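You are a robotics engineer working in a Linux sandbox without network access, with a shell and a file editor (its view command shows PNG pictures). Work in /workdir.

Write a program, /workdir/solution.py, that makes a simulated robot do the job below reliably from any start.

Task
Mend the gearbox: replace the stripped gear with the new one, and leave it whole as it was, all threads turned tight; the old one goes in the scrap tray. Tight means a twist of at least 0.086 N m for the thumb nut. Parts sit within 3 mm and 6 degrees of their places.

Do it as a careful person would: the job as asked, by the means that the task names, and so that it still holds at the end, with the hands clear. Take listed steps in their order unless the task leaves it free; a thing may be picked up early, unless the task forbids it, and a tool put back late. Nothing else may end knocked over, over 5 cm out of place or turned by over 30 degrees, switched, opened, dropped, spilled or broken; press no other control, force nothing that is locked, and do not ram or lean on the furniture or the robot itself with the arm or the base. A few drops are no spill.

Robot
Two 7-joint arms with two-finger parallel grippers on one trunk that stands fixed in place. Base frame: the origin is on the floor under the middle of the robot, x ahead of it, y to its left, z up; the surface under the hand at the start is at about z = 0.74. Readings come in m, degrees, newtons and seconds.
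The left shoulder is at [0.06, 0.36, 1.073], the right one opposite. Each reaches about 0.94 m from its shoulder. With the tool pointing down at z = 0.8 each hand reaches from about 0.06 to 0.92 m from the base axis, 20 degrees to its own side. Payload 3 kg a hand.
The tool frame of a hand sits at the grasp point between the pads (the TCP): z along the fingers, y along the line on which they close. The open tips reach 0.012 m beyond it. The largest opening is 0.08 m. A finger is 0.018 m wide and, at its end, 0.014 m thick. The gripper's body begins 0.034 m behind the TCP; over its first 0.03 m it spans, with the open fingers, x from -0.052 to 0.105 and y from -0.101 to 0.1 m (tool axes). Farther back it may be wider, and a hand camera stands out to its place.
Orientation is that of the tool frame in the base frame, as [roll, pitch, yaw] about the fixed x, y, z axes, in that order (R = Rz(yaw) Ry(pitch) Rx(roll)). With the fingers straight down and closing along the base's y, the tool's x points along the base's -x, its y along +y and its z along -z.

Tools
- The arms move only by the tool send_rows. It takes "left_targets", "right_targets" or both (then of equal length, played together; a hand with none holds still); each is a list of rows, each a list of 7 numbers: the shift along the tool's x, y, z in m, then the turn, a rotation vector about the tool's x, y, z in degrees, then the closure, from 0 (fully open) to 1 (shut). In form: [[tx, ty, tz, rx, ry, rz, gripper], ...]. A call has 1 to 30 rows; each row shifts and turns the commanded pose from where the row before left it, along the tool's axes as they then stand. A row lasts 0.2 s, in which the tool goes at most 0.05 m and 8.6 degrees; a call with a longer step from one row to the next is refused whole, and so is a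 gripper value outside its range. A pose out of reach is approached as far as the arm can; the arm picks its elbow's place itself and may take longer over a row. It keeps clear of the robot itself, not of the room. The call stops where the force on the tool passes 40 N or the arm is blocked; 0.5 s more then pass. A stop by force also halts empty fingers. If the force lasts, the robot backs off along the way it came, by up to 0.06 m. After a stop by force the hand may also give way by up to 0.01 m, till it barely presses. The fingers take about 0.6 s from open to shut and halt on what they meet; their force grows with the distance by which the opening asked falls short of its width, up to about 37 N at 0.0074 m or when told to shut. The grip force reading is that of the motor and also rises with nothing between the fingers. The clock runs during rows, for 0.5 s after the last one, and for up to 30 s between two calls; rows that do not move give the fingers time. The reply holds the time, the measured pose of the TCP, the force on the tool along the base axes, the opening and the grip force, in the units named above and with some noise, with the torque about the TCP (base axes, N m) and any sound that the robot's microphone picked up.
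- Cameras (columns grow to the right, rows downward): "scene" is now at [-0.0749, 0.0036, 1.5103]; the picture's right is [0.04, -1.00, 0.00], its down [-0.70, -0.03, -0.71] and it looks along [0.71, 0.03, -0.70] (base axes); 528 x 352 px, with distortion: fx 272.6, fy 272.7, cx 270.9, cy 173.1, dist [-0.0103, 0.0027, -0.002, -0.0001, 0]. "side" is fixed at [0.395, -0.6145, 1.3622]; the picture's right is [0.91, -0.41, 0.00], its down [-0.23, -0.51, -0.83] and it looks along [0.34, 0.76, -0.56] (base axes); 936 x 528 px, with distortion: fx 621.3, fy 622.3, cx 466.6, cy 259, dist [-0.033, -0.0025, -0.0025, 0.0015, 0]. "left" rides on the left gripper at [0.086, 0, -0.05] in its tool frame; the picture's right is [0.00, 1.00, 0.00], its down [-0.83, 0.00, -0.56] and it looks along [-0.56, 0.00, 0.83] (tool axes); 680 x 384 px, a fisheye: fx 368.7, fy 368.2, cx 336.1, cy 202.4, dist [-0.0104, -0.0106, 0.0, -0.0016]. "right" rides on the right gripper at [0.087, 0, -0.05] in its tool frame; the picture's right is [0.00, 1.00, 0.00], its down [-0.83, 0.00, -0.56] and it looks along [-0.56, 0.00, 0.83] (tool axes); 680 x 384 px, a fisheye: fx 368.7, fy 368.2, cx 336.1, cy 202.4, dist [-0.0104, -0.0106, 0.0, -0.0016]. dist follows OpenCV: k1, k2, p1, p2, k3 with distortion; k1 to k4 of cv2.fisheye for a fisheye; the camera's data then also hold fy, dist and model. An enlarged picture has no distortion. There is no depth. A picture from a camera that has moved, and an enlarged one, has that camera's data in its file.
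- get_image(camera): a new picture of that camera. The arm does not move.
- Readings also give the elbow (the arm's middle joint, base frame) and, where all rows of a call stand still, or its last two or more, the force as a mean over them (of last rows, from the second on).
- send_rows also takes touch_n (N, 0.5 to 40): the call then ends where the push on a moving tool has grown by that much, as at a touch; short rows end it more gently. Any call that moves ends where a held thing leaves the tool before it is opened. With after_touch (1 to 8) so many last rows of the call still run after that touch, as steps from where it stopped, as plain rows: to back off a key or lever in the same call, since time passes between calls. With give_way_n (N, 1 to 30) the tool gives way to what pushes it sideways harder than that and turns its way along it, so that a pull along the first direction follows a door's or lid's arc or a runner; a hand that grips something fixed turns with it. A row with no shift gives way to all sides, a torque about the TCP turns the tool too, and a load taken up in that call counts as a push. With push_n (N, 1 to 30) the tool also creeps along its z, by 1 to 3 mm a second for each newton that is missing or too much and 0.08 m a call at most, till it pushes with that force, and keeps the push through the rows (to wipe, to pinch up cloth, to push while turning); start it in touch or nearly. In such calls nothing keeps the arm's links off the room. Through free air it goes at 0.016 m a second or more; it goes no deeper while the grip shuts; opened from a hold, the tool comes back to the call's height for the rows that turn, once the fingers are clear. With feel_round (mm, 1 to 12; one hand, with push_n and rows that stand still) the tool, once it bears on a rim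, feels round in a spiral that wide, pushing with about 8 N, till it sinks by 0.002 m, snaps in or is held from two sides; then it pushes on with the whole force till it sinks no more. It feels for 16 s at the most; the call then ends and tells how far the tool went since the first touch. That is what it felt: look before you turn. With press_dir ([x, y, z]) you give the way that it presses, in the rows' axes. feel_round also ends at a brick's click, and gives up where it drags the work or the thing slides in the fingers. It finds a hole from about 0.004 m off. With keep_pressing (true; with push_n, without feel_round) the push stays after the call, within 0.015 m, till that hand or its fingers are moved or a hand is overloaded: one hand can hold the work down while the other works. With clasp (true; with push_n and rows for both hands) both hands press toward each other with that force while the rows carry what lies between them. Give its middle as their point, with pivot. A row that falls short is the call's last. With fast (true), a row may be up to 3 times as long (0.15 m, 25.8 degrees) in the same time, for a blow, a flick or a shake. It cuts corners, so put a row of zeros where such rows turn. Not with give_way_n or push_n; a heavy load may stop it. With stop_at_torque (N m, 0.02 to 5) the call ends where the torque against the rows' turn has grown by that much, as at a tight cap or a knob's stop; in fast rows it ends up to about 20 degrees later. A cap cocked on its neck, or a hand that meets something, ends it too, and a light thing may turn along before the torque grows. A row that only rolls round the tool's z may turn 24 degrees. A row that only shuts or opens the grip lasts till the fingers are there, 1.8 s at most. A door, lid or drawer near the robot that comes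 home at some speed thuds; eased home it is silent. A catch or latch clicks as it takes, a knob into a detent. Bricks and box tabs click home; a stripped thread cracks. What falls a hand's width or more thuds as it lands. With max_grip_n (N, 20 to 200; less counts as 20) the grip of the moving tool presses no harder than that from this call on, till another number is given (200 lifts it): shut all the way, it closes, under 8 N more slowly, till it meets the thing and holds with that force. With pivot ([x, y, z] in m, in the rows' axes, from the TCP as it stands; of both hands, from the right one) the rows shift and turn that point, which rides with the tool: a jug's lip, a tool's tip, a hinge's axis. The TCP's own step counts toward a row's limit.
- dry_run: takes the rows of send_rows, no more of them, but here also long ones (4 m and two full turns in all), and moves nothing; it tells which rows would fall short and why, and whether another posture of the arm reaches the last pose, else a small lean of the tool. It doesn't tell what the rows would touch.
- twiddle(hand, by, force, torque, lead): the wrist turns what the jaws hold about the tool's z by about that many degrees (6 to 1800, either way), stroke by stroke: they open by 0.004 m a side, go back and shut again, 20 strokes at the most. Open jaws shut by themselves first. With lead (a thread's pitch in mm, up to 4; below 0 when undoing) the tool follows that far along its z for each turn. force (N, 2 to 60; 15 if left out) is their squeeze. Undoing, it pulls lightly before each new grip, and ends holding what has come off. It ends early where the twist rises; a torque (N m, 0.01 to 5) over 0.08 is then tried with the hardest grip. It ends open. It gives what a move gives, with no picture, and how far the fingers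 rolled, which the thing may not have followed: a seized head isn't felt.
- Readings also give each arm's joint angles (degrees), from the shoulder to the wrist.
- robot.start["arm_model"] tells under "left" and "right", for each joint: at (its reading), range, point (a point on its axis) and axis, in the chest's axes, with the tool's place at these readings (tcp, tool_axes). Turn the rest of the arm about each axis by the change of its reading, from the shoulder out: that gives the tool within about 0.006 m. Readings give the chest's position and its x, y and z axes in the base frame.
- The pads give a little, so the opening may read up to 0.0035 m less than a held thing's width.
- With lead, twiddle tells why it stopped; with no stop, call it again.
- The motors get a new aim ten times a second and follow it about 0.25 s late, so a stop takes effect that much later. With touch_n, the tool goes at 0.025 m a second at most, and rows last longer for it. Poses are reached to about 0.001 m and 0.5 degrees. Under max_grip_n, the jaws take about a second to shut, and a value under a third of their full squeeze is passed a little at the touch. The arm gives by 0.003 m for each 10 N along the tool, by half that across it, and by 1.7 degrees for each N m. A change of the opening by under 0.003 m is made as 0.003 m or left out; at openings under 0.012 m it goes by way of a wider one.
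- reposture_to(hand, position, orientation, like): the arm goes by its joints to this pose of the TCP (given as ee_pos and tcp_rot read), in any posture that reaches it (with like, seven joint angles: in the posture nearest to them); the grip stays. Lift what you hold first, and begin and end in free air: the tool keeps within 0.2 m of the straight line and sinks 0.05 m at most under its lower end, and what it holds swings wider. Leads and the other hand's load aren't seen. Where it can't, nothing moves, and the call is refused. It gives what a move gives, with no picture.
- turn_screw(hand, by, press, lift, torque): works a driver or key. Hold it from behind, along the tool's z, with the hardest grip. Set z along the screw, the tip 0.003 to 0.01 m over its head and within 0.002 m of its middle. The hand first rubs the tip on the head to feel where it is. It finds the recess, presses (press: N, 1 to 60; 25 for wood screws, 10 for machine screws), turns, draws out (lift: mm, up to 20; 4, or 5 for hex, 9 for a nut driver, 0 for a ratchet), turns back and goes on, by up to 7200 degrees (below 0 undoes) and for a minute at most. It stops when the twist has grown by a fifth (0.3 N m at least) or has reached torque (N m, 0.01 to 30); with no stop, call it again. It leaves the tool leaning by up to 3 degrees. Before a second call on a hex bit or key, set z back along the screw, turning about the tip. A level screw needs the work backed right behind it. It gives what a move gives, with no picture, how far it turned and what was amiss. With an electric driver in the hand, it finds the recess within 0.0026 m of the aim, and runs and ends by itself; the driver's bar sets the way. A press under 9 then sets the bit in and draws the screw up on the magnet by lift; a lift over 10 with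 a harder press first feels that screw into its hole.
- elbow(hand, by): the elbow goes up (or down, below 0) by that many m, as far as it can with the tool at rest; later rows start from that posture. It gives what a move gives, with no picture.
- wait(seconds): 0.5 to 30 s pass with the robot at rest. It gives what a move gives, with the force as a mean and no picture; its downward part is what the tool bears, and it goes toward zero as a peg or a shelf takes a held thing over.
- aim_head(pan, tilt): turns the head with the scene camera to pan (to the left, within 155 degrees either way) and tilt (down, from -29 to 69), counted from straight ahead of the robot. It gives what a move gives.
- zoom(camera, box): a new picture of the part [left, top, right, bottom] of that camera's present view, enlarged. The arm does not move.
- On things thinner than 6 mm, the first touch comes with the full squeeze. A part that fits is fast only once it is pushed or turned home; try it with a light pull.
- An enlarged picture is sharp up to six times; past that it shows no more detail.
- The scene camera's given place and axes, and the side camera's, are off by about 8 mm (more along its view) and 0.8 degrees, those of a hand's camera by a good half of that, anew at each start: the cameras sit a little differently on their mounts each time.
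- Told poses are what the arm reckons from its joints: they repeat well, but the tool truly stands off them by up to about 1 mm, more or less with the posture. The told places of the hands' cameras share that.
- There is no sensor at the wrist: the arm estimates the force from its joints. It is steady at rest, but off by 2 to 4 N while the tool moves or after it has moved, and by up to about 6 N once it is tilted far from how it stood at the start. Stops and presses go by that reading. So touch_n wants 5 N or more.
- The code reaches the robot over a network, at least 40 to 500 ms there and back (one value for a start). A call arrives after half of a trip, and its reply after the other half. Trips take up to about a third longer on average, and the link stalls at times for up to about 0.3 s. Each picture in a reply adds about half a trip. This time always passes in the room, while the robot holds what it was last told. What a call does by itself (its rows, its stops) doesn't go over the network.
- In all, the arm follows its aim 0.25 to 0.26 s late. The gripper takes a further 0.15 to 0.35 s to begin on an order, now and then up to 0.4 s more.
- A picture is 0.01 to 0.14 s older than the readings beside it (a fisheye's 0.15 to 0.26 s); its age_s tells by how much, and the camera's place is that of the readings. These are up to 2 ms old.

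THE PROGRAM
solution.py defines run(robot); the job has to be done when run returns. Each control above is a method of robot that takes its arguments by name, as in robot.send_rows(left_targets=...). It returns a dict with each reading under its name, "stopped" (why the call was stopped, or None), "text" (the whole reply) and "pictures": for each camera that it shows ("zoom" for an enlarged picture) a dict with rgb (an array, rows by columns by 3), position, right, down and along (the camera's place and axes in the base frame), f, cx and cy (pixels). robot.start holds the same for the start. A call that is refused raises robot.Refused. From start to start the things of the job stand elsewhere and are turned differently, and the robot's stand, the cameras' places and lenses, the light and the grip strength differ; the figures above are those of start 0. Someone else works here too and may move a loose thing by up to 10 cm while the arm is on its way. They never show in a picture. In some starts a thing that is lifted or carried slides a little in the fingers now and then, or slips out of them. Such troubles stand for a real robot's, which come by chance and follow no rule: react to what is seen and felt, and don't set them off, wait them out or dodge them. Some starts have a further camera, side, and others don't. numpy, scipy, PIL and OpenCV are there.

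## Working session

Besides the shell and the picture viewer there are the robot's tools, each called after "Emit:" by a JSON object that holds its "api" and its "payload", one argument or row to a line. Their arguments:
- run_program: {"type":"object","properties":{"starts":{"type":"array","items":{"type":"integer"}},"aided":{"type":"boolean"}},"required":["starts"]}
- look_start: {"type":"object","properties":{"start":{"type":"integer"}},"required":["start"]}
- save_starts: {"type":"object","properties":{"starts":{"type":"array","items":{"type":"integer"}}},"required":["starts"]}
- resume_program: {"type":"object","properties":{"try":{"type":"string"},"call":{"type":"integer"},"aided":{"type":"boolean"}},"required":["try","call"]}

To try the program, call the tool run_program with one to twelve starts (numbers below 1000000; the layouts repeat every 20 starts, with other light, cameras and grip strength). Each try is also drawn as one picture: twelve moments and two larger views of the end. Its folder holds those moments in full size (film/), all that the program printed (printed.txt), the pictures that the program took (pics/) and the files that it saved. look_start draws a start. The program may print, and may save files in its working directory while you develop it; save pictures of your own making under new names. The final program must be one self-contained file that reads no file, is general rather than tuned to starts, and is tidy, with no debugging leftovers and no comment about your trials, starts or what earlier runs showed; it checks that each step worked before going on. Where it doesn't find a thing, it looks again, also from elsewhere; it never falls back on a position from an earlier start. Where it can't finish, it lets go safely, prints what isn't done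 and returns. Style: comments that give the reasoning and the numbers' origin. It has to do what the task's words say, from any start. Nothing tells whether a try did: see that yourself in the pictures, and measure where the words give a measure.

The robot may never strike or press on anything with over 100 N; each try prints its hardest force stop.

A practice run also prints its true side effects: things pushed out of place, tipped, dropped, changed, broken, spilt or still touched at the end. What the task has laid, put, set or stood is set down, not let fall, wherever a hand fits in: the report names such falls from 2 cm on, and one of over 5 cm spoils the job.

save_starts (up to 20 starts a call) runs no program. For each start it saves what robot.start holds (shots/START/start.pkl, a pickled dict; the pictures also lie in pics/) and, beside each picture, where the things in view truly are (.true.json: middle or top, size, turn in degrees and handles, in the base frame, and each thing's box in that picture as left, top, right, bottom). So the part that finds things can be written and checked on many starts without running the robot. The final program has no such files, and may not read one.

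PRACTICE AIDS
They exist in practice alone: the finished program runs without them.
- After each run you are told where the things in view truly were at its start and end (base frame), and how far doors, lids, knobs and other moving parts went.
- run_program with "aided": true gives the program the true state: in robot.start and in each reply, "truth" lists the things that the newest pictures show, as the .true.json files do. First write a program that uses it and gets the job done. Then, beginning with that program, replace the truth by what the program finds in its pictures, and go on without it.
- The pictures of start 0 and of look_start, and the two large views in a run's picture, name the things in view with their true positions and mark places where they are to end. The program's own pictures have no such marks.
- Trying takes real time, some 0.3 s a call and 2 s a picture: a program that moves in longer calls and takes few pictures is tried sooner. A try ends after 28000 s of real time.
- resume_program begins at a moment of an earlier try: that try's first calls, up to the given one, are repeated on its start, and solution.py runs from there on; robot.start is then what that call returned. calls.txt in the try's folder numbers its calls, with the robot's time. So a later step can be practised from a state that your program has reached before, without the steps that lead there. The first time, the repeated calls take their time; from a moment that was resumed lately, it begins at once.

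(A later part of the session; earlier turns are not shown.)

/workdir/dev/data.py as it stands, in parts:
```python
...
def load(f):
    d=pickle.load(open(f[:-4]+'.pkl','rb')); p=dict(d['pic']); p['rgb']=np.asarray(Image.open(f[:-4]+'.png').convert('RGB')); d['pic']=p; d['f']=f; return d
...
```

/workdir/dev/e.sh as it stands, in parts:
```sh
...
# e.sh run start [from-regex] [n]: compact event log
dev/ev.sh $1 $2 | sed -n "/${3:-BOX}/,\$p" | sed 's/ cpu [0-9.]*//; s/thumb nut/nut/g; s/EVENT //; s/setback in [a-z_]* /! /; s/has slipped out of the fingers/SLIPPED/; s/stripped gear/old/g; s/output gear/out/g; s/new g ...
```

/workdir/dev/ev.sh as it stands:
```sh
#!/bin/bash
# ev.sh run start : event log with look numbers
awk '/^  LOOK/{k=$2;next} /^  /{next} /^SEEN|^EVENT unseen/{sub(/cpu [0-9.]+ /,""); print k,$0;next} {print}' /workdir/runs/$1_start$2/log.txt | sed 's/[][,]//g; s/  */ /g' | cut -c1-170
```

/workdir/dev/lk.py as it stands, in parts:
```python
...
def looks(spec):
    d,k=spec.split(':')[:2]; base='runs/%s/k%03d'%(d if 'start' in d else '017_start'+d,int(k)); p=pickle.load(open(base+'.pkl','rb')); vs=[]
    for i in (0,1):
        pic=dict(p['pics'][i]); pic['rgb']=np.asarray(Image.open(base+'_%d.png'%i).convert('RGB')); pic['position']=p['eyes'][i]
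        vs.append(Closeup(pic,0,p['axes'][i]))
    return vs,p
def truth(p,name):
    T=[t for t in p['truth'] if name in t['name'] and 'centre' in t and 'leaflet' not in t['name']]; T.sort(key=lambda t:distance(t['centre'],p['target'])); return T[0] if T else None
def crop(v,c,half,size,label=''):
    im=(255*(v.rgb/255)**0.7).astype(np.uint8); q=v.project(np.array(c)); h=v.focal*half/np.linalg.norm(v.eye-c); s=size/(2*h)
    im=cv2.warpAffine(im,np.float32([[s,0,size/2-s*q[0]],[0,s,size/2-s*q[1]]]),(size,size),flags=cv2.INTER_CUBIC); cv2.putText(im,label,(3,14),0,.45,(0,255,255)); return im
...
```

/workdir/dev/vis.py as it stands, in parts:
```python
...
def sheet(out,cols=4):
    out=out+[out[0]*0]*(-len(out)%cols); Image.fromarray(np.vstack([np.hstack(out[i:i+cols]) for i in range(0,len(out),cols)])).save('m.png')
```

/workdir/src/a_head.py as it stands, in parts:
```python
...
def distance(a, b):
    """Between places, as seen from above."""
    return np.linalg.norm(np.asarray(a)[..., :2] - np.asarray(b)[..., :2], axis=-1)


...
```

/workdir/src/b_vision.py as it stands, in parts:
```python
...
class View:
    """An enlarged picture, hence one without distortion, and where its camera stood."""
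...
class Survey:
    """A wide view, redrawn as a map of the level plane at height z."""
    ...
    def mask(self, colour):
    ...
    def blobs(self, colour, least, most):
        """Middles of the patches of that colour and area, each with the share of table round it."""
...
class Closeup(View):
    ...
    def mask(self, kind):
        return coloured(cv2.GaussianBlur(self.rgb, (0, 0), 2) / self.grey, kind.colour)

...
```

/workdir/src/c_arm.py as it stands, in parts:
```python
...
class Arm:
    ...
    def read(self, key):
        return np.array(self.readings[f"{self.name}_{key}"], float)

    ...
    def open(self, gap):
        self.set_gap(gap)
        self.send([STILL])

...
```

```bash
cd /workdir && dev/ev.sh 019 33 | sed 's/ cpu [0-9.]*//; s/thumb nut/nut/g; s/EVENT //; s/stripped gear/old/' | cut -c1-130 | sed -n '/STEP put_on cover/,/STEP put_on nut/p'; echo; echo ---20; dev/ev.sh 019 20 | sed 's/ cpu [0-9.]*//; s/thumb nut/nut/g; s/EVENT //; s/stripped gear/old/' | cut -c1-130 | sed -n '/STEP put_on cover/,/STEP put_on nut/p'
```

```text
STEP put_on cover t 614.1 call 262
k023 SEEN cover right at 468. 137. 0.741 467.8 138.6 757.8 h-90 t0 s0.63 TRUE 0.468 0.139 0.757 y-90 tilt 0
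GRIP cover yaw 90 lean 0 at 468. 139. 767. play 0.024 slant 0 release 0 room 11.7
STRESS slip cover row 1 of 11 from 0.4681 0.1394 0.9108
setback in put_on the cover has slipped out of the fingers
STEP put_on cover t 648.9 call 276
k024 unseen cover right at 641. 34. 0.826 TRUE 0.516 0.103 0.757 y-90 tilt 0
k025 unseen cover right at 641. -26. 0.826 TRUE 0.516 0.103 0.757 y-90 tilt 0
k027 unseen cover right at 510. 105. 0.741 TRUE 0.516 0.103 0.757 y-90 tilt 0
k029 unseen cover left at 691. 4. 0.741 TRUE 0.516 0.103 0.757 y-90 tilt 0
k031 SEEN cover left at 514. 102. 0.74 515.4 102.0 757.0 h-90 t0 s0.91 TRUE 0.516 0.103 0.757 y-90 tilt 0
k031 SEEN cover left at 591. 3. 0.741 515.4 102.0 757.0 h-90 t0 s0.91 TRUE 0.516 0.103 0.757 y-90 tilt 0
GRIP cover yaw -90 lean 0 at 515. 102. 766. play 0.024 slant 0 release 0 room 11.7
FELT cover 0.0
STEP put_on nut t 747.5 call 335

---20
STEP put_on cover t 576.3 call 212
k016 SEEN cover left at 477. -92. 0.74 478.7 -91.8 757.2 h-90 t0 s0.95 TRUE 0.477 -0.092 0.757 y-90 tilt 0
GRIP cover yaw -90 lean 0 at 479. -92. 766. play 0.024 slant 0 release 0 room 11.7
STRESS slip cover row 4 of 12 from 0.4792 -0.0918 0.9097
setback in put_on the cover has slipped out of the fingers
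STEP put_on cover t 613.3 call 226
k017 unseen cover left at 693. -26. 0.825 TRUE 0.6 -0.037 0.757 y-90 tilt 0
k019 SEEN cover left at 603. -37. 0.741 601.1 -37.3 757.7 h-89 t0 s0.93 TRUE 0.6 -0.037 0.757 y-90 tilt 0
k019 SEEN cover left at 694. 34. 0.825 601.1 -37.3 757.7 h-89 t0 s0.93 TRUE 0.6 -0.037 0.757 y-90 tilt 0
GRIP cover yaw -89 lean 10 at 602. -85. 767. play 0.024 slant 0 release 10 room 10.3
DOWN 0.4967 0.2884 0.9094 (10 0.0)
STEP put_on cover t 669.7 call 250
k020 SEEN cover left at 545. 280. 0.74 546.6 280.4 757.2 h-188 t0 s0.93 TRUE 0.545 0.28 0.757 y171 tilt 0
GRIP cover yaw -188 lean 0 at 547. 280. 766. play 0.024 slant 0 release 0 room 11.7
setback in put_on the cover has slipped out of the fingers
STEP put_on cover t 703.3 call 263
k021 SEEN cover left at 546. 281. 0.74 547.4 268.5 757.2 h-206 t0 s0.95 TRUE 0.546 0.268 0.757 y153 tilt 0
GRIP cover yaw -26 lean 10 at 547. 268. 766. play 0.024 slant 0 release 10 room 11.7
setback in put_on the cover has slipped out of the fingers
STEP put_on cover t 737.2 call 275
k022 SEEN cover left at 544. 279. 0.74 558.0 277.7 757.2 h-190 t0 s0.92 TRUE 0.557 0.277 0.757 y-11 tilt 0
GRIP cover yaw -190 lean 0 at 558. 278. 766. play 0.024 slant 0 release 0 room 11.7
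setback in put_on the cover has slipped out of the fingers
STEP put_on cover t 770.4 call 287
k024 SEEN cover left at 592. 216. 0.74 592.0 216.4 757.2 h-162 t0 s0.92 TRUE 0.591 0.216 0.757 y17 tilt 0
k024 SEEN cover left at 603. 186. 0.74 592.0 216.4 757.2 h-162 t0 s0.92 TRUE 0.591 0.216 0.757 y17 tilt 0
GRIP cover yaw -162 lean 0 at 592. 216. 766. play 0.024 slant 0 release 0 room 11.7
setback in put_on the cover has slipped out of the fingers
STEP put_on cover t 805.0 call 304
k026 SEEN cover left at 612. 174. 0.74 612.6 174.0 757.2 h-147 t0 s0.93 TRUE 0.611 0.174 0.757 y32 tilt 0
k026 SEEN cover left at 628. 140. 0.74 612.6 174.0 757.2 h-147 t0 s0.93 TRUE 0.611 0.174 0.757 y32 tilt 0
GRIP cover yaw -147 lean 0 at 613. 174. 766. play 0.024 slant 0 release 0 room 11.7
FELT cover 0.4
STEP put_on nut t 860.4 call 328
```

```bash
cd /workdir && cat > dev/raw.sh <<'E'
#!/bin/bash
# raw.sh run start first last : calls first..last
awk -v a=$3 -v b=$4 '/^  #/{n=substr($1,2)+0} n>=a&&n<=b{print}' /workdir/runs/$1_start$2/log.txt | sed 's/[][,]//g; s/(the readings are from after the stop)//; s/stopped in row/row/; s/the force on the tool changed by as much as was asked.*/touch/; s/ hand)/)/; s/send //' | cut -c1-${5:-200}
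E
chmod +x dev/raw.sh; dev/raw.sh 019 20 240 275 250; python dev/lk.py 0.1 330 4 019_start33:23:cover 019_start33:27:cover 017_start14:26:cover 019_start33:31:cover
```

```text
  #240 l 9  t 637.2 0.6041 -0.0362 0.9349 179.9 0.1 -171.0 F -3.6 1.2 1.9 op 0.0079 J 29 30 8 97 -5 53 48  
  #241 zoom left 142 0 526 384
  LOOK k019
SEEN cover left at 603. -37. 0.741 601.1 -37.3 757.7 h-89 t0 s0.93 cpu 1.5 TRUE 0.6 -0.037 0.757 y-90 tilt 0
SEEN cover left at 694.  34. 0.825 601.1 -37.3 757.7 h-89 t0 s0.93 cpu 3.3 TRUE 0.6 -0.037 0.757 y-90 tilt 0
GRIP cover yaw -89 lean 10 at 602. -85. 767. play 0.024 slant 0 release 10 room 10.3 cpu 0.0
  #242 l 12  t 642.7 0.6015 -0.086 0.9098 180.0 -10.2 90.5 F -1.4 0.8 1.1 op 0.0796 J 26 43 21 80 -24 68 -36  
  #243 l 24 {'touch_n': 12} t 648.3 0.6022 -0.0851 0.8163 180.0 -10.1 90.6 F -3.0 1.1 1.2 op 0.0796 J 26 51 20 81 -27 60 -34  
  #244 l 13 {'touch_n': 6} t 651.9 0.6018 -0.0855 0.7668 180.0 -10.1 90.6 F -1.8 -0.7 1.1 op 0.0796 J 27 57 19 79 -28 56 -33  
  #245 l 1 {'max_grip_n': 30} t 653.8 0.6018 -0.0854 0.7669 180.0 -10.0 90.6 F -3.2 -0.8 0.5 op 0.0558 J 27 56 19 79 -28 56 -33  
  #246 l 10  t 656.7 0.6019 -0.0851 0.9996 180.0 -10.0 90.6 F -3.7 -0.7 -0.5 op 0.0558 J 25 38 23 76 -22 77 -38  
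  #247 l 24  t 663.2 0.4972 0.2879 0.8021 -179.8 -10.0 -9.1 F -5.3 -1.9 2.0 op 0.0558 J 3 17 3 152 -17 1 -166  
  #248 l 11 {'touch_n': 6} t 666.4 0.4975 0.2877 0.7669 179.9 -10.1 -9.1 F -4.6 1.5 2.7 op 0.0558 J 7 24 -2 150 -18 -4 -165 STOP row 11 (left): touch
  #249 l 1  t 667.9 0.4975 0.2877 0.7669 179.9 -10.1 -9.1 F -4.8 0.5 1.6 op 0.0716 J 7 24 -2 150 -18 -4 -165  
  #250 l 4  t 669.7 0.4967 0.2884 0.9094 179.8 -10.1 -9.0 F -4.0 1.4 -0.4 op 0.0716 J -12 -4 22 155 5 19 -183  
DOWN 0.4967 0.2884 0.9094 (10 0.0)
STEP put_on cover t 669.7 call 250
  #251 l 6  t 671.9 0.5455 0.2804 0.9337 -179.8 0.0 35.7 F -3.9 0.6 0.6 op 0.0716 J -14 3 23 138 -2 40 -134  
  #252 l 1  t 673.0 0.5454 0.2804 0.9337 -179.9 0.0 35.6 F -3.9 0.7 0.6 op 0.0716 J -14 3 23 138 -2 40 -134  
  #253 zoom left 144 0 528 384
  #254 l 9  t 676.4 0.545 0.2802 0.9342 -179.9 0.2 -144.4 F -2.8 0.3 0.7 op 0.0716 J -7 2 16 138 -1 39 46  
  #255 zoom left 144 0 528 384
  LOOK k020
SEEN cover left at 545. 280. 0.74 546.6 280.4 757.2 h-188 t0 s0.93 cpu 1.4 TRUE 0.545 0.28 0.757 y171 tilt 0
GRIP cover yaw -188 lean 0 at 547. 280. 766. play 0.024 slant 0 release 0 room 11.7 cpu 0.0
  #256 l 27  t 684.7 0.5473 0.2808 0.9106 179.8 -0.2 -8.4 F -2.8 -0.2 0.1 op 0.0796 J -15 6 24 138 -4 36 -176  
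  #257 l 24 {'touch_n': 12} t 690.4 0.5471 0.2806 0.8162 179.9 -0.1 -8.2 F -3.5 -1.1 1.9 op 0.0796 J -12 20 19 138 -16 24 -168  
  #258 l 13 {'touch_n': 6} t 693.9 0.5473 0.2803 0.7662 179.9 -0.2 -8.2 F -3.5 0.2 1.6 op 0.0796 J -8 28 14 136 -21 18 -164  
  #259 l 1 {'max_grip_n': 30} t 696.0 0.5473 0.2803 0.7662 179.9 -0.2 -8.2 F -3.4 0.6 1.8 op 0.0554 J -8 28 14 136 -21 18 -164  
  #260 l 6  t 697.6 0.5464 0.2812 0.8637 179.8 -0.1 -8.2 F -2.8 -0.1 -0.8 op 0.0324 J -16 13 24 139 -10 30 -172 STOP row 5 (left): the held thing left the tool; the commanded pose is now the measured one 
EVENT setback in put_on the cover has slipped out of the fingers
  #262 l 1  t 702.0 0.5463 0.281 0.8638 179.8 -0.1 -8.2 F -3.0 -0.3 1.3 op 0.0079 J -16 13 24 139 -10 30 -172  
  #263 l 2  t 703.3 0.5461 0.281 0.9099 179.7 -0.1 -8.2 F -3.4 -0.6 1.1 op 0.0079 J -17 6 26 139 -4 36 -176  
STEP put_on cover t 703.3 call 263
  #264 l 6  t 705.6 0.5462 0.2807 0.9346 179.8 -0.1 35.9 F -6.1 -0.5 0.4 op 0.0079 J -15 3 24 138 -2 39 -134  
  #265 l 1  t 706.7 0.5462 0.2807 0.9344 179.8 0.0 35.8 F -6.0 -0.4 0.3 op 0.0079 J -15 3 24 138 -2 39 -134  
  #266 zoom left 142 0 526 384
  #267 l 9  t 710.0 0.5459 0.2807 0.9346 -179.9 0.2 -144.1 F -2.6 0.3 1.1 op 0.0079 J -8 2 17 138 -1 39 46  
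  #268 zoom left 144 0 528 384
  LOOK k021
SEEN cover left at 546. 281. 0.74 547.4 268.5 757.2 h-206 t0 s0.95 cpu 1.5 TRUE 0.546 0.268 0.757 y153 tilt 0
GRIP cover yaw -26 lean 10 at 547. 268. 766. play 0.024 slant 0 release 10 room 11.7 cpu 0.0
  #269 l 8  t 714.8 0.5479 0.2681 0.9106 179.9 -10.1 154.1 F -3.6 -0.9 0.2 op 0.0792 J -8 10 20 130 -8 50 -9  
  #270 l 24 {'touch_n': 12} t 720.4 0.5477 0.2681 0.8165 179.9 -10.1 154.0 F -1.8 0.3 2.6 op 0.0792 J -8 23 18 130 -16 39 -3  
  #271 l 13 {'touch_n': 6} t 724.0 0.5473 0.2682 0.7662 179.9 -10.1 154.0 F -3.4 1.1 0.1 op 0.0792 J -6 30 15 129 -20 34 0  
  #272 l 1 {'max_grip_n': 30} t 725.9 0.5472 0.2681 0.7663 180.0 -10.1 154.0 F -3.3 0.8 0.3 op 0.0558 J -6 30 15 129 -20 34 0  
  #273 l 10  t 729.0 0.547 0.2681 1.0005 180.0 -10.1 154.0 F -3.2 0.4 0.0 op 0.0558 J -10 1 22 126 -3 62 -13  
  #274 l 28  t 734.2 0.5435 0.2793 0.9674 -180.0 -10.1 -9.4 F -5.0 1.4 2.6 op 0.0378 J 1 -5 9 144 1 30 -181 STOP row 22 (left): the held thing left the tool; the commanded pose is now the measured one heard: thud
EVENT setback in put_on the cover has slipped out of the fingers
STEP put_on cover t 737.2 call 275
```

View /workdir/m.png

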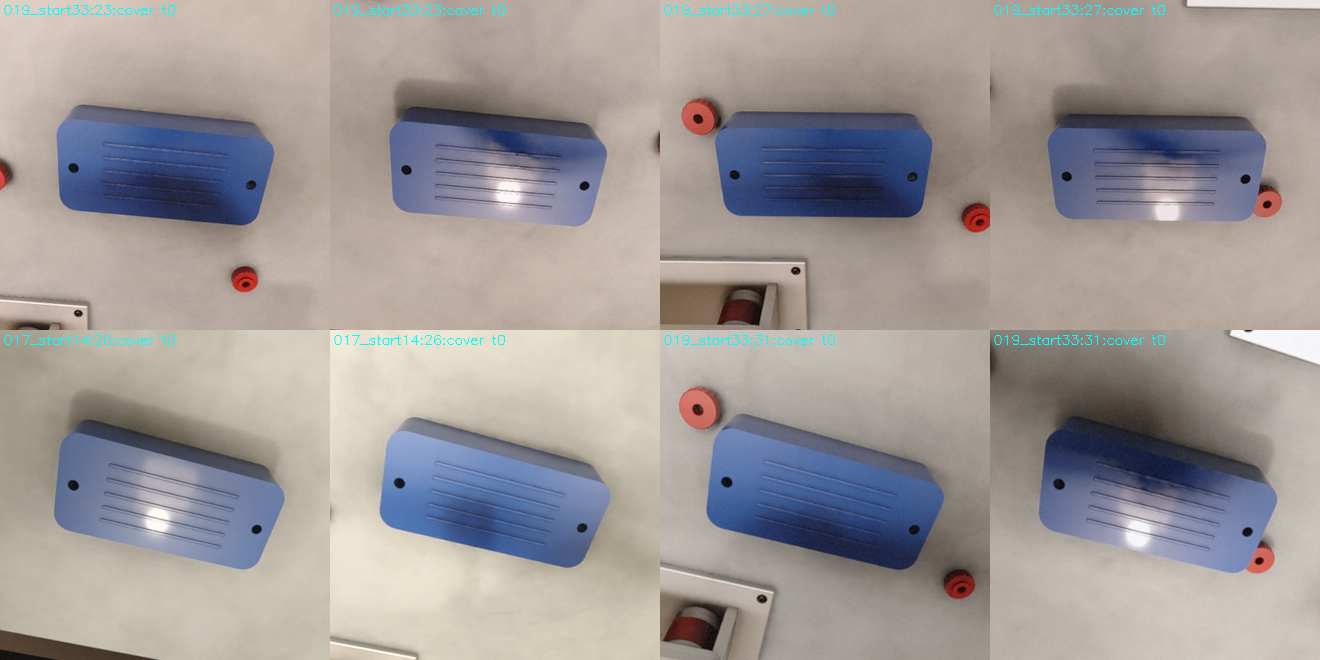

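```bash
cd /workdir && dev/raw.sh 019 20 280 320 250 | grep -A2 "max_grip" | cut -c1-230; echo; grep -h -B2 "left the tool" runs/019_start*/log.txt | grep -c "left the tool"; for s in 20 22 23 24 25 26 29 31 33 35 38 39; do echo -n "$s: real slips "; awk '/^STRESS slip/{e=1} /^EVENT setback.*slipped/{if(!e)printf "%s ",$7 $6; e=0}' runs/019_start$s/log.txt; echo; done
```

```text
  #284 l 1 {'max_grip_n': 30} t 763.7 0.5584 0.2775 0.7663 -179.9 -0.1 -10.3 F -3.0 -0.5 0.8 op 0.0554 J -3 28 10 134 -15 18 -170  
  #285 l 6  t 765.8 0.5576 0.2782 0.9095 -179.9 0.0 -10.3 F -1.9 -0.3 -2.1 op 0.0554 J -9 8 19 136 -4 37 -178  
  #286 l 15  t 767.6 0.6031 0.1865 0.9104 180.0 0.0 23.2 F -4.6 0.3 1.0 op 0.0378 J 1 17 17 122 -7 41 -134 STOP row 5 (left): the held thing left the tool; the commanded pose is now the measured one heard: thud
--
  #301 l 1 {'max_grip_n': 30} t 798.0 0.5918 0.2168 0.7661 -180.0 0.1 17.6 F -2.9 -1.1 2.2 op 0.0554 J 5 33 9 125 -12 23 -139  
  #302 l 6  t 800.4 0.5918 0.2163 0.9104 -180.0 0.1 17.7 F -3.9 -0.6 0.7 op 0.0554 J 0 14 15 127 -6 40 -143  
  #303 l 12  t 802.0 0.6285 0.1401 0.9105 -179.8 0.0 43.8 F -2.0 0.6 1.0 op 0.0389 J 9 23 13 114 -7 45 -110 STOP row 4 (left): the held thing left the tool; the commanded pose is now the measured one heard: thud
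--
  #318 l 1 {'max_grip_n': 30} t 833.5 0.6133 0.1744 0.7662 179.8 0.1 32.7 F -1.4 -2.7 1.3 op 0.0554 J 9 36 8 118 -11 27 -122  
  #319 l 6  t 835.6 0.6124 0.1745 0.9104 179.8 0.1 32.7 F -4.1 1.9 -2.1 op 0.0554 J 7 18 12 120 -5 42 -125  
  #320 l 10  t 838.5 0.6939 0.0039 0.8674 -179.9 0.2 89.8 F -4.2 0.3 1.1 op 0.0554 J 26 45 4 82 -4 53 -59  

15
20: real slips gearoutput hascover hascover hascover hascover 
22: real slips 
23: real slips 
24: real slips 
25: real slips nutthumb nutthumb nutthumb nutthumb nutthumb nutthumb nutthumb 
26: real slips 
29: real slips nutthumb nutthumb nutthumb nutthumb nutthumb nutthumb nutthumb 
31: real slips 
33: real slips 
35: real slips 
38: real slips 
39: real slips 
```

```bash
cd /workdir && cat > dev/t13.py <<'E'
exec(open('dev/lk.py').read().split("if __name__")[0]); from index import *
out=[]
for spec,i in (('019_start33:23',1),('019_start33:27',1),('017_start14:26',0),('019_start33:31',1),('019_start20:20',0),('019_start38:20',0)):
    v=looks(spec)[0][i]; hsv=cv2.cvtColor(cv2.GaussianBlur(v.rgb,(0,0),2)/v.grey,cv2.COLOR_RGB2HSV); h,s=hsv[...,0],hsv[...,1]
    im=np.zeros(h.shape+(3,),np.uint8); b=(h>200)&(h<260)
    for t,c in((.06,(90,0,0)),(.1,(200,0,0)),(.15,(200,200,0)),(.2,(0,200,0)),(.3,(0,0,255))): im[b&(s>t)]=c
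    im[(h>240)&(h<260)&(s>.1)]=(255,0,255)
    out+=[cv2.resize(v.rgb.astype(np.uint8),(300,300)),cv2.resize(im,(300,300))]
sheet(out,4)
E
python dev/t13.py
```

```text
(no output)
```

View /workdir/m.png

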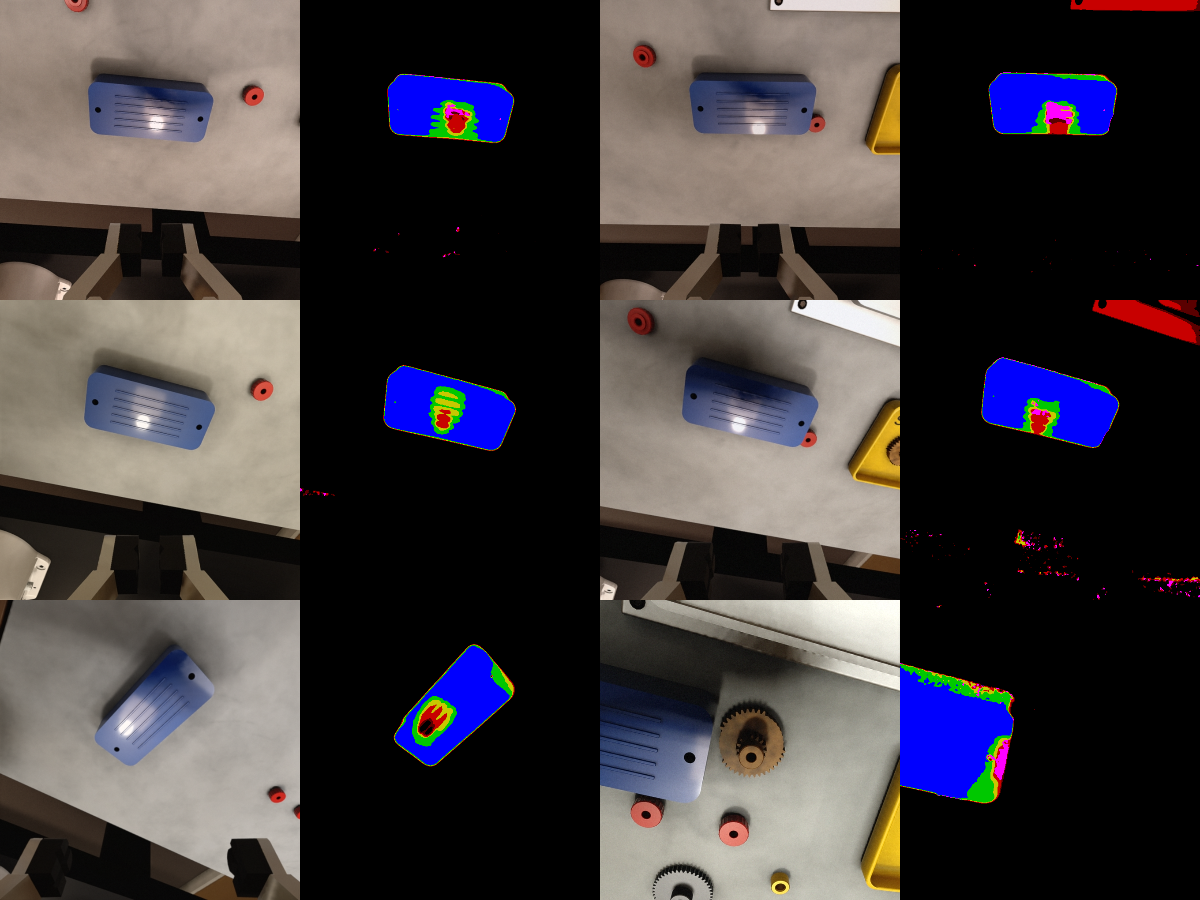

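```bash
cd /workdir && dev/raw.sh 019 24 134 140 150; ls runs/019_start24/pics | grep png | sed -n 20,32p | tr '\n' ' '; echo; dev/ev.sh 019 23 | sed 's/ cpu [0-9.]*//; s/thumb nut/nut/g; s/EVENT //; s/stripped gear/old/' | cut -c1-130 | grep -A8 "STRESS slip nut"; grep -n "passed its limit" runs/019_start23/log.txt | cut -c1-250
```

```text
  #134 l 11  t 408.9 0.619 -0.1469 0.9324 179.8 -0.2 2.7 F 0.7 0.4 -2.1 op 0.0285 J 24 50 28 69 -23 66 -125  
  #135 l 1  t 410.1 0.6188 -0.1469 0.9321 179.8 -0.1 3.0 F 0.7 0.5 -2.0 op 0.0285 J 24 50 28 69 -23 66 -124  
  #136 zoom left 215 7 455 247
  #137 l 9  t 413.8 0.619 -0.1465 0.9324 -179.7 0.1 -177.2 F 0.5 -1.3 -0.2 op 0.0285 J 43 46 -1 70 1 64 44  
  #138 zoom left 216 8 456 248
  LOOK k011
SEEN stripped gear left at  619. -147. 0.744 617.8 -146.6 757.9 h0 t0 s0.65 cpu 0.9 TRUE 0.62 -0.147 0.758 y-90 tilt 0
  #139 zoom left 145 0 529 384
EVENT setback in scrap the scrap tray is not where it was
STEP scrap stripped gear t 419.3 call 140
123_zoom.png 125_zoom.png 139_zoom.png 141_zoom.png 154_zoom.png 157_zoom.png 164_zoom.png 172_zoom.png 174_zoom.png 175_zoom.png 181_zoom.png 184_zoom.png 186_zoom.png 
STRESS slip nut row 1 of 2 from 0.5915 -0.0493 0.8724
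setback in take_off the nut has slipped out of the fingers
STEP take_off nut t 247.6 call 67
k007 SEEN nut right at 597. -40. 0.839 591.6 -42.3 839.8 h-6 t70 s0.53 TRUE 0.594 -0.041 0.855 y168 tilt 90
k007 SEEN nut right at 592. -26. 0.825 591.6 -42.3 839.8 h-6 t70 s0.53 TRUE 0.594 -0.041 0.855 y168 tilt 90
GRIP nut yaw 106 lean -28 at 595. -51. 846. play 0.021 slant 0 release 17 room -7.0
setback in take_off the fingers missed the nut
STEP take_off nut t 288.4 call 86
k008 SEEN nut right at 592. -42. 0.83 596.2 -41.6 851.4 h76 t94 s0.66 TRUE 0.594 -0.041 0.855 y168 tilt 90
142:  #113 send r 11 {'touch_n': 6} t 361.1 [0.4138, -0.1104, 0.7656] [179.9, 0.1, -89.8] F [-0.6, -0.6, 0.7] op 0.0557 J [-8, 28, 34, 144, -52, 19, -17] STOP stopped in row 11 (right hand): the force on the tool passed its limit at 40 N (the reading
```

```bash
cd /workdir && cat > dev/t14.py <<'E'
exec(open('dev/lk.py').read().split("if __name__")[0]); import json
f='runs/019_start24/pics/139_zoom'; j=json.load(open(f+'.json')); j['rgb']=np.asarray(Image.open(f+'.png').convert('RGB'))
v=View(j,0); S=Survey(v,.755); print(v.grey,[(m.round(3),c) for m,c in S.blobs('yellow',.0005,.03)])
lab,n=ndimage.label(ndimage.binary_fill_holes(S.mask('yellow'))); print(np.sort(np.bincount(lab.ravel())[1:])[-3:]*4e-6)
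a=np.clip(S.rgb*140,0,255).astype(np.uint8)[170:380,80:290]; b=a.copy(); b[S.mask('yellow')[170:380,80:290]]=(255,0,255)
out=[cv2.resize(x,(330,330)) for x in (j['rgb'],a,b)]; out.append(out[0]*0)
for k in (7,8):
    vs,p=looks('019_start23:%d'%k); t=truth(p,'nut'); out+=[crop(v,t['centre'],.035,330,'23:%d'%k) for v in vs]
sheet(out,4)
E
python dev/t14.py; dev/raw.sh 019 23 110 115 260
```

```text
[123. 121. 117.] []
[4.00e-06 8.00e-06 2.08e-04]
  #110 r 1 {'max_grip_n': 30} t 352.4 0.5914 0.0032 0.8376 179.9 0.1 -89.8 F 1.3 0.7 1.6 op 0.0557 J -3 44 41 104 -38 47 -33  
  #111 r 3  t 354.0 0.5906 0.0022 0.9099 179.9 0.1 -89.9 F -1.2 -1.4 0.8 op 0.0557 J -7 37 47 104 -33 53 -35  
  #112 r 14  t 357.9 0.4138 -0.11 0.8005 179.9 0.1 -89.8 F 0.5 -0.8 1.2 op 0.0557 J -15 23 42 146 -44 22 -24  
  #113 r 11 {'touch_n': 6} t 361.1 0.4138 -0.1104 0.7656 179.9 0.1 -89.8 F -0.6 -0.6 0.7 op 0.0557 J -8 28 34 144 -52 19 -17 STOP row 11 (right): the force on the tool passed its limit at 40 N ; the commanded pose is now the measured one 
  #114 r 1  t 362.7 0.4138 -0.1103 0.7656 179.9 0.1 -89.8 F -0.7 -0.6 1.1 op 0.0717 J -8 28 34 144 -52 19 -17  
  #115 r 4  t 364.9 0.4138 -0.1104 0.9097 179.9 0.2 -89.8 F -1.2 -0.5 -0.8 op 0.0717 J -36 -9 73 149 16 34 -67  
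```

View /workdir/m.png

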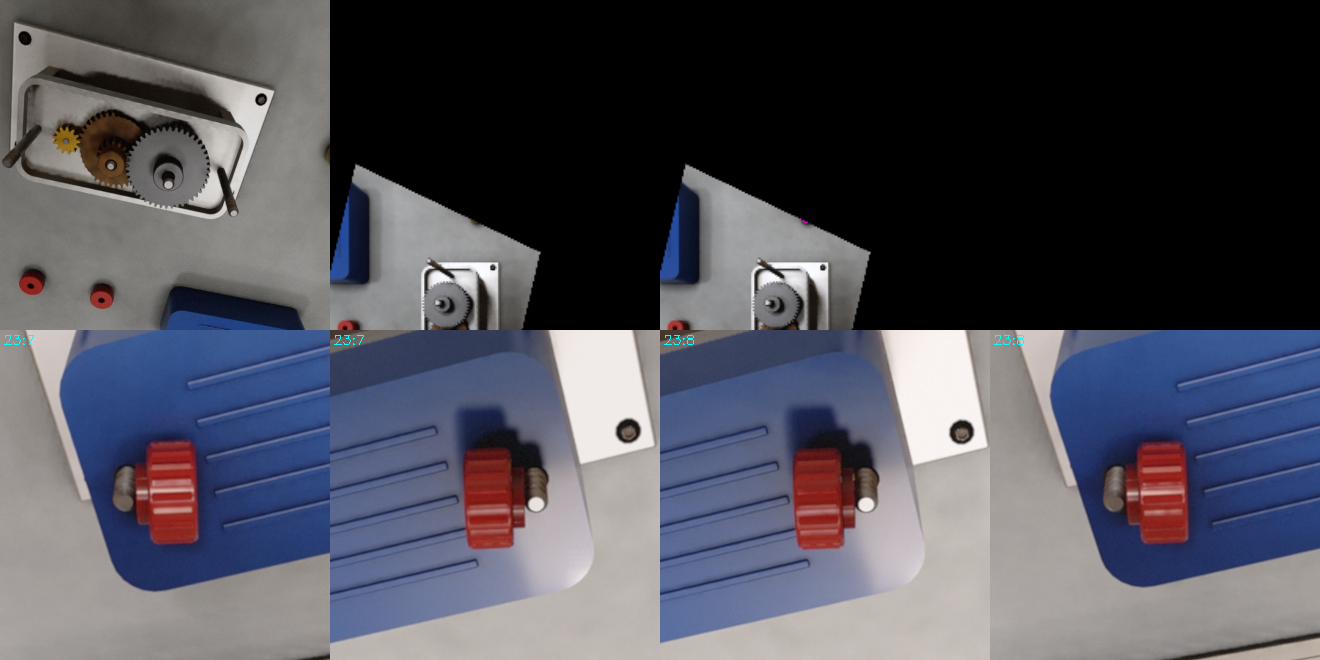

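```bash
cd /workdir && cat > dev/t14.py <<'E'
exec(open('dev/lk.py').read().split("if __name__")[0]); import json
out=[]
for st,xy in (('24',(.619,-.1465)),('29',(.692,-.08))):
  for f in sorted(glob.glob('runs/019_start%s/pics/*_zoom.json'%st)):
    j=json.load(open(f))
    if distance(j['position'],xy)<.1 and abs(j['position'][2]-.982)<.005 and j['f']<700:
        j['rgb']=np.asarray(Image.open(f[:-4]+'png').convert('RGB'))
        v=View(j,0); S=Survey(v,.755); lab,n=ndimage.label(ndimage.binary_fill_holes(S.mask('yellow'))); print(f,v.grey,np.sort(np.bincount(lab.ravel())[1:])[-3:]*4e-6)
        i,k=int((xy[1]+.7)/.002),int((xy[0]-.26)/.002); sl=np.s_[i-60:i+60,k-60:k+60]
        a=np.clip(S.rgb*140,0,255).astype(np.uint8)[sl]; b=a.copy(); b[S.mask('yellow')[sl]]=(255,0,255)
        out+=[cv2.resize(x,(220,220)) for x in (j['rgb'],a,b)]
sheet(out[:18],6)
E
python dev/t14.py
```

```text
runs/019_start24/pics/175_zoom.json [113. 111. 106.] [1.600e-05 1.400e-04 7.232e-03]
runs/019_start24/pics/187_zoom.json [131. 125. 117.] [0.010616]
runs/019_start24/pics/352_zoom.json [112. 109. 104.] [8.0000e-06 2.0000e-05 1.0272e-02]
runs/019_start29/pics/230_zoom.json [132. 134. 138.] [1.200e-05 4.760e-04 5.608e-03]
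runs/019_start29/pics/241_zoom.json [149. 144. 141.] [4.0000e-05 1.0308e-02]
```

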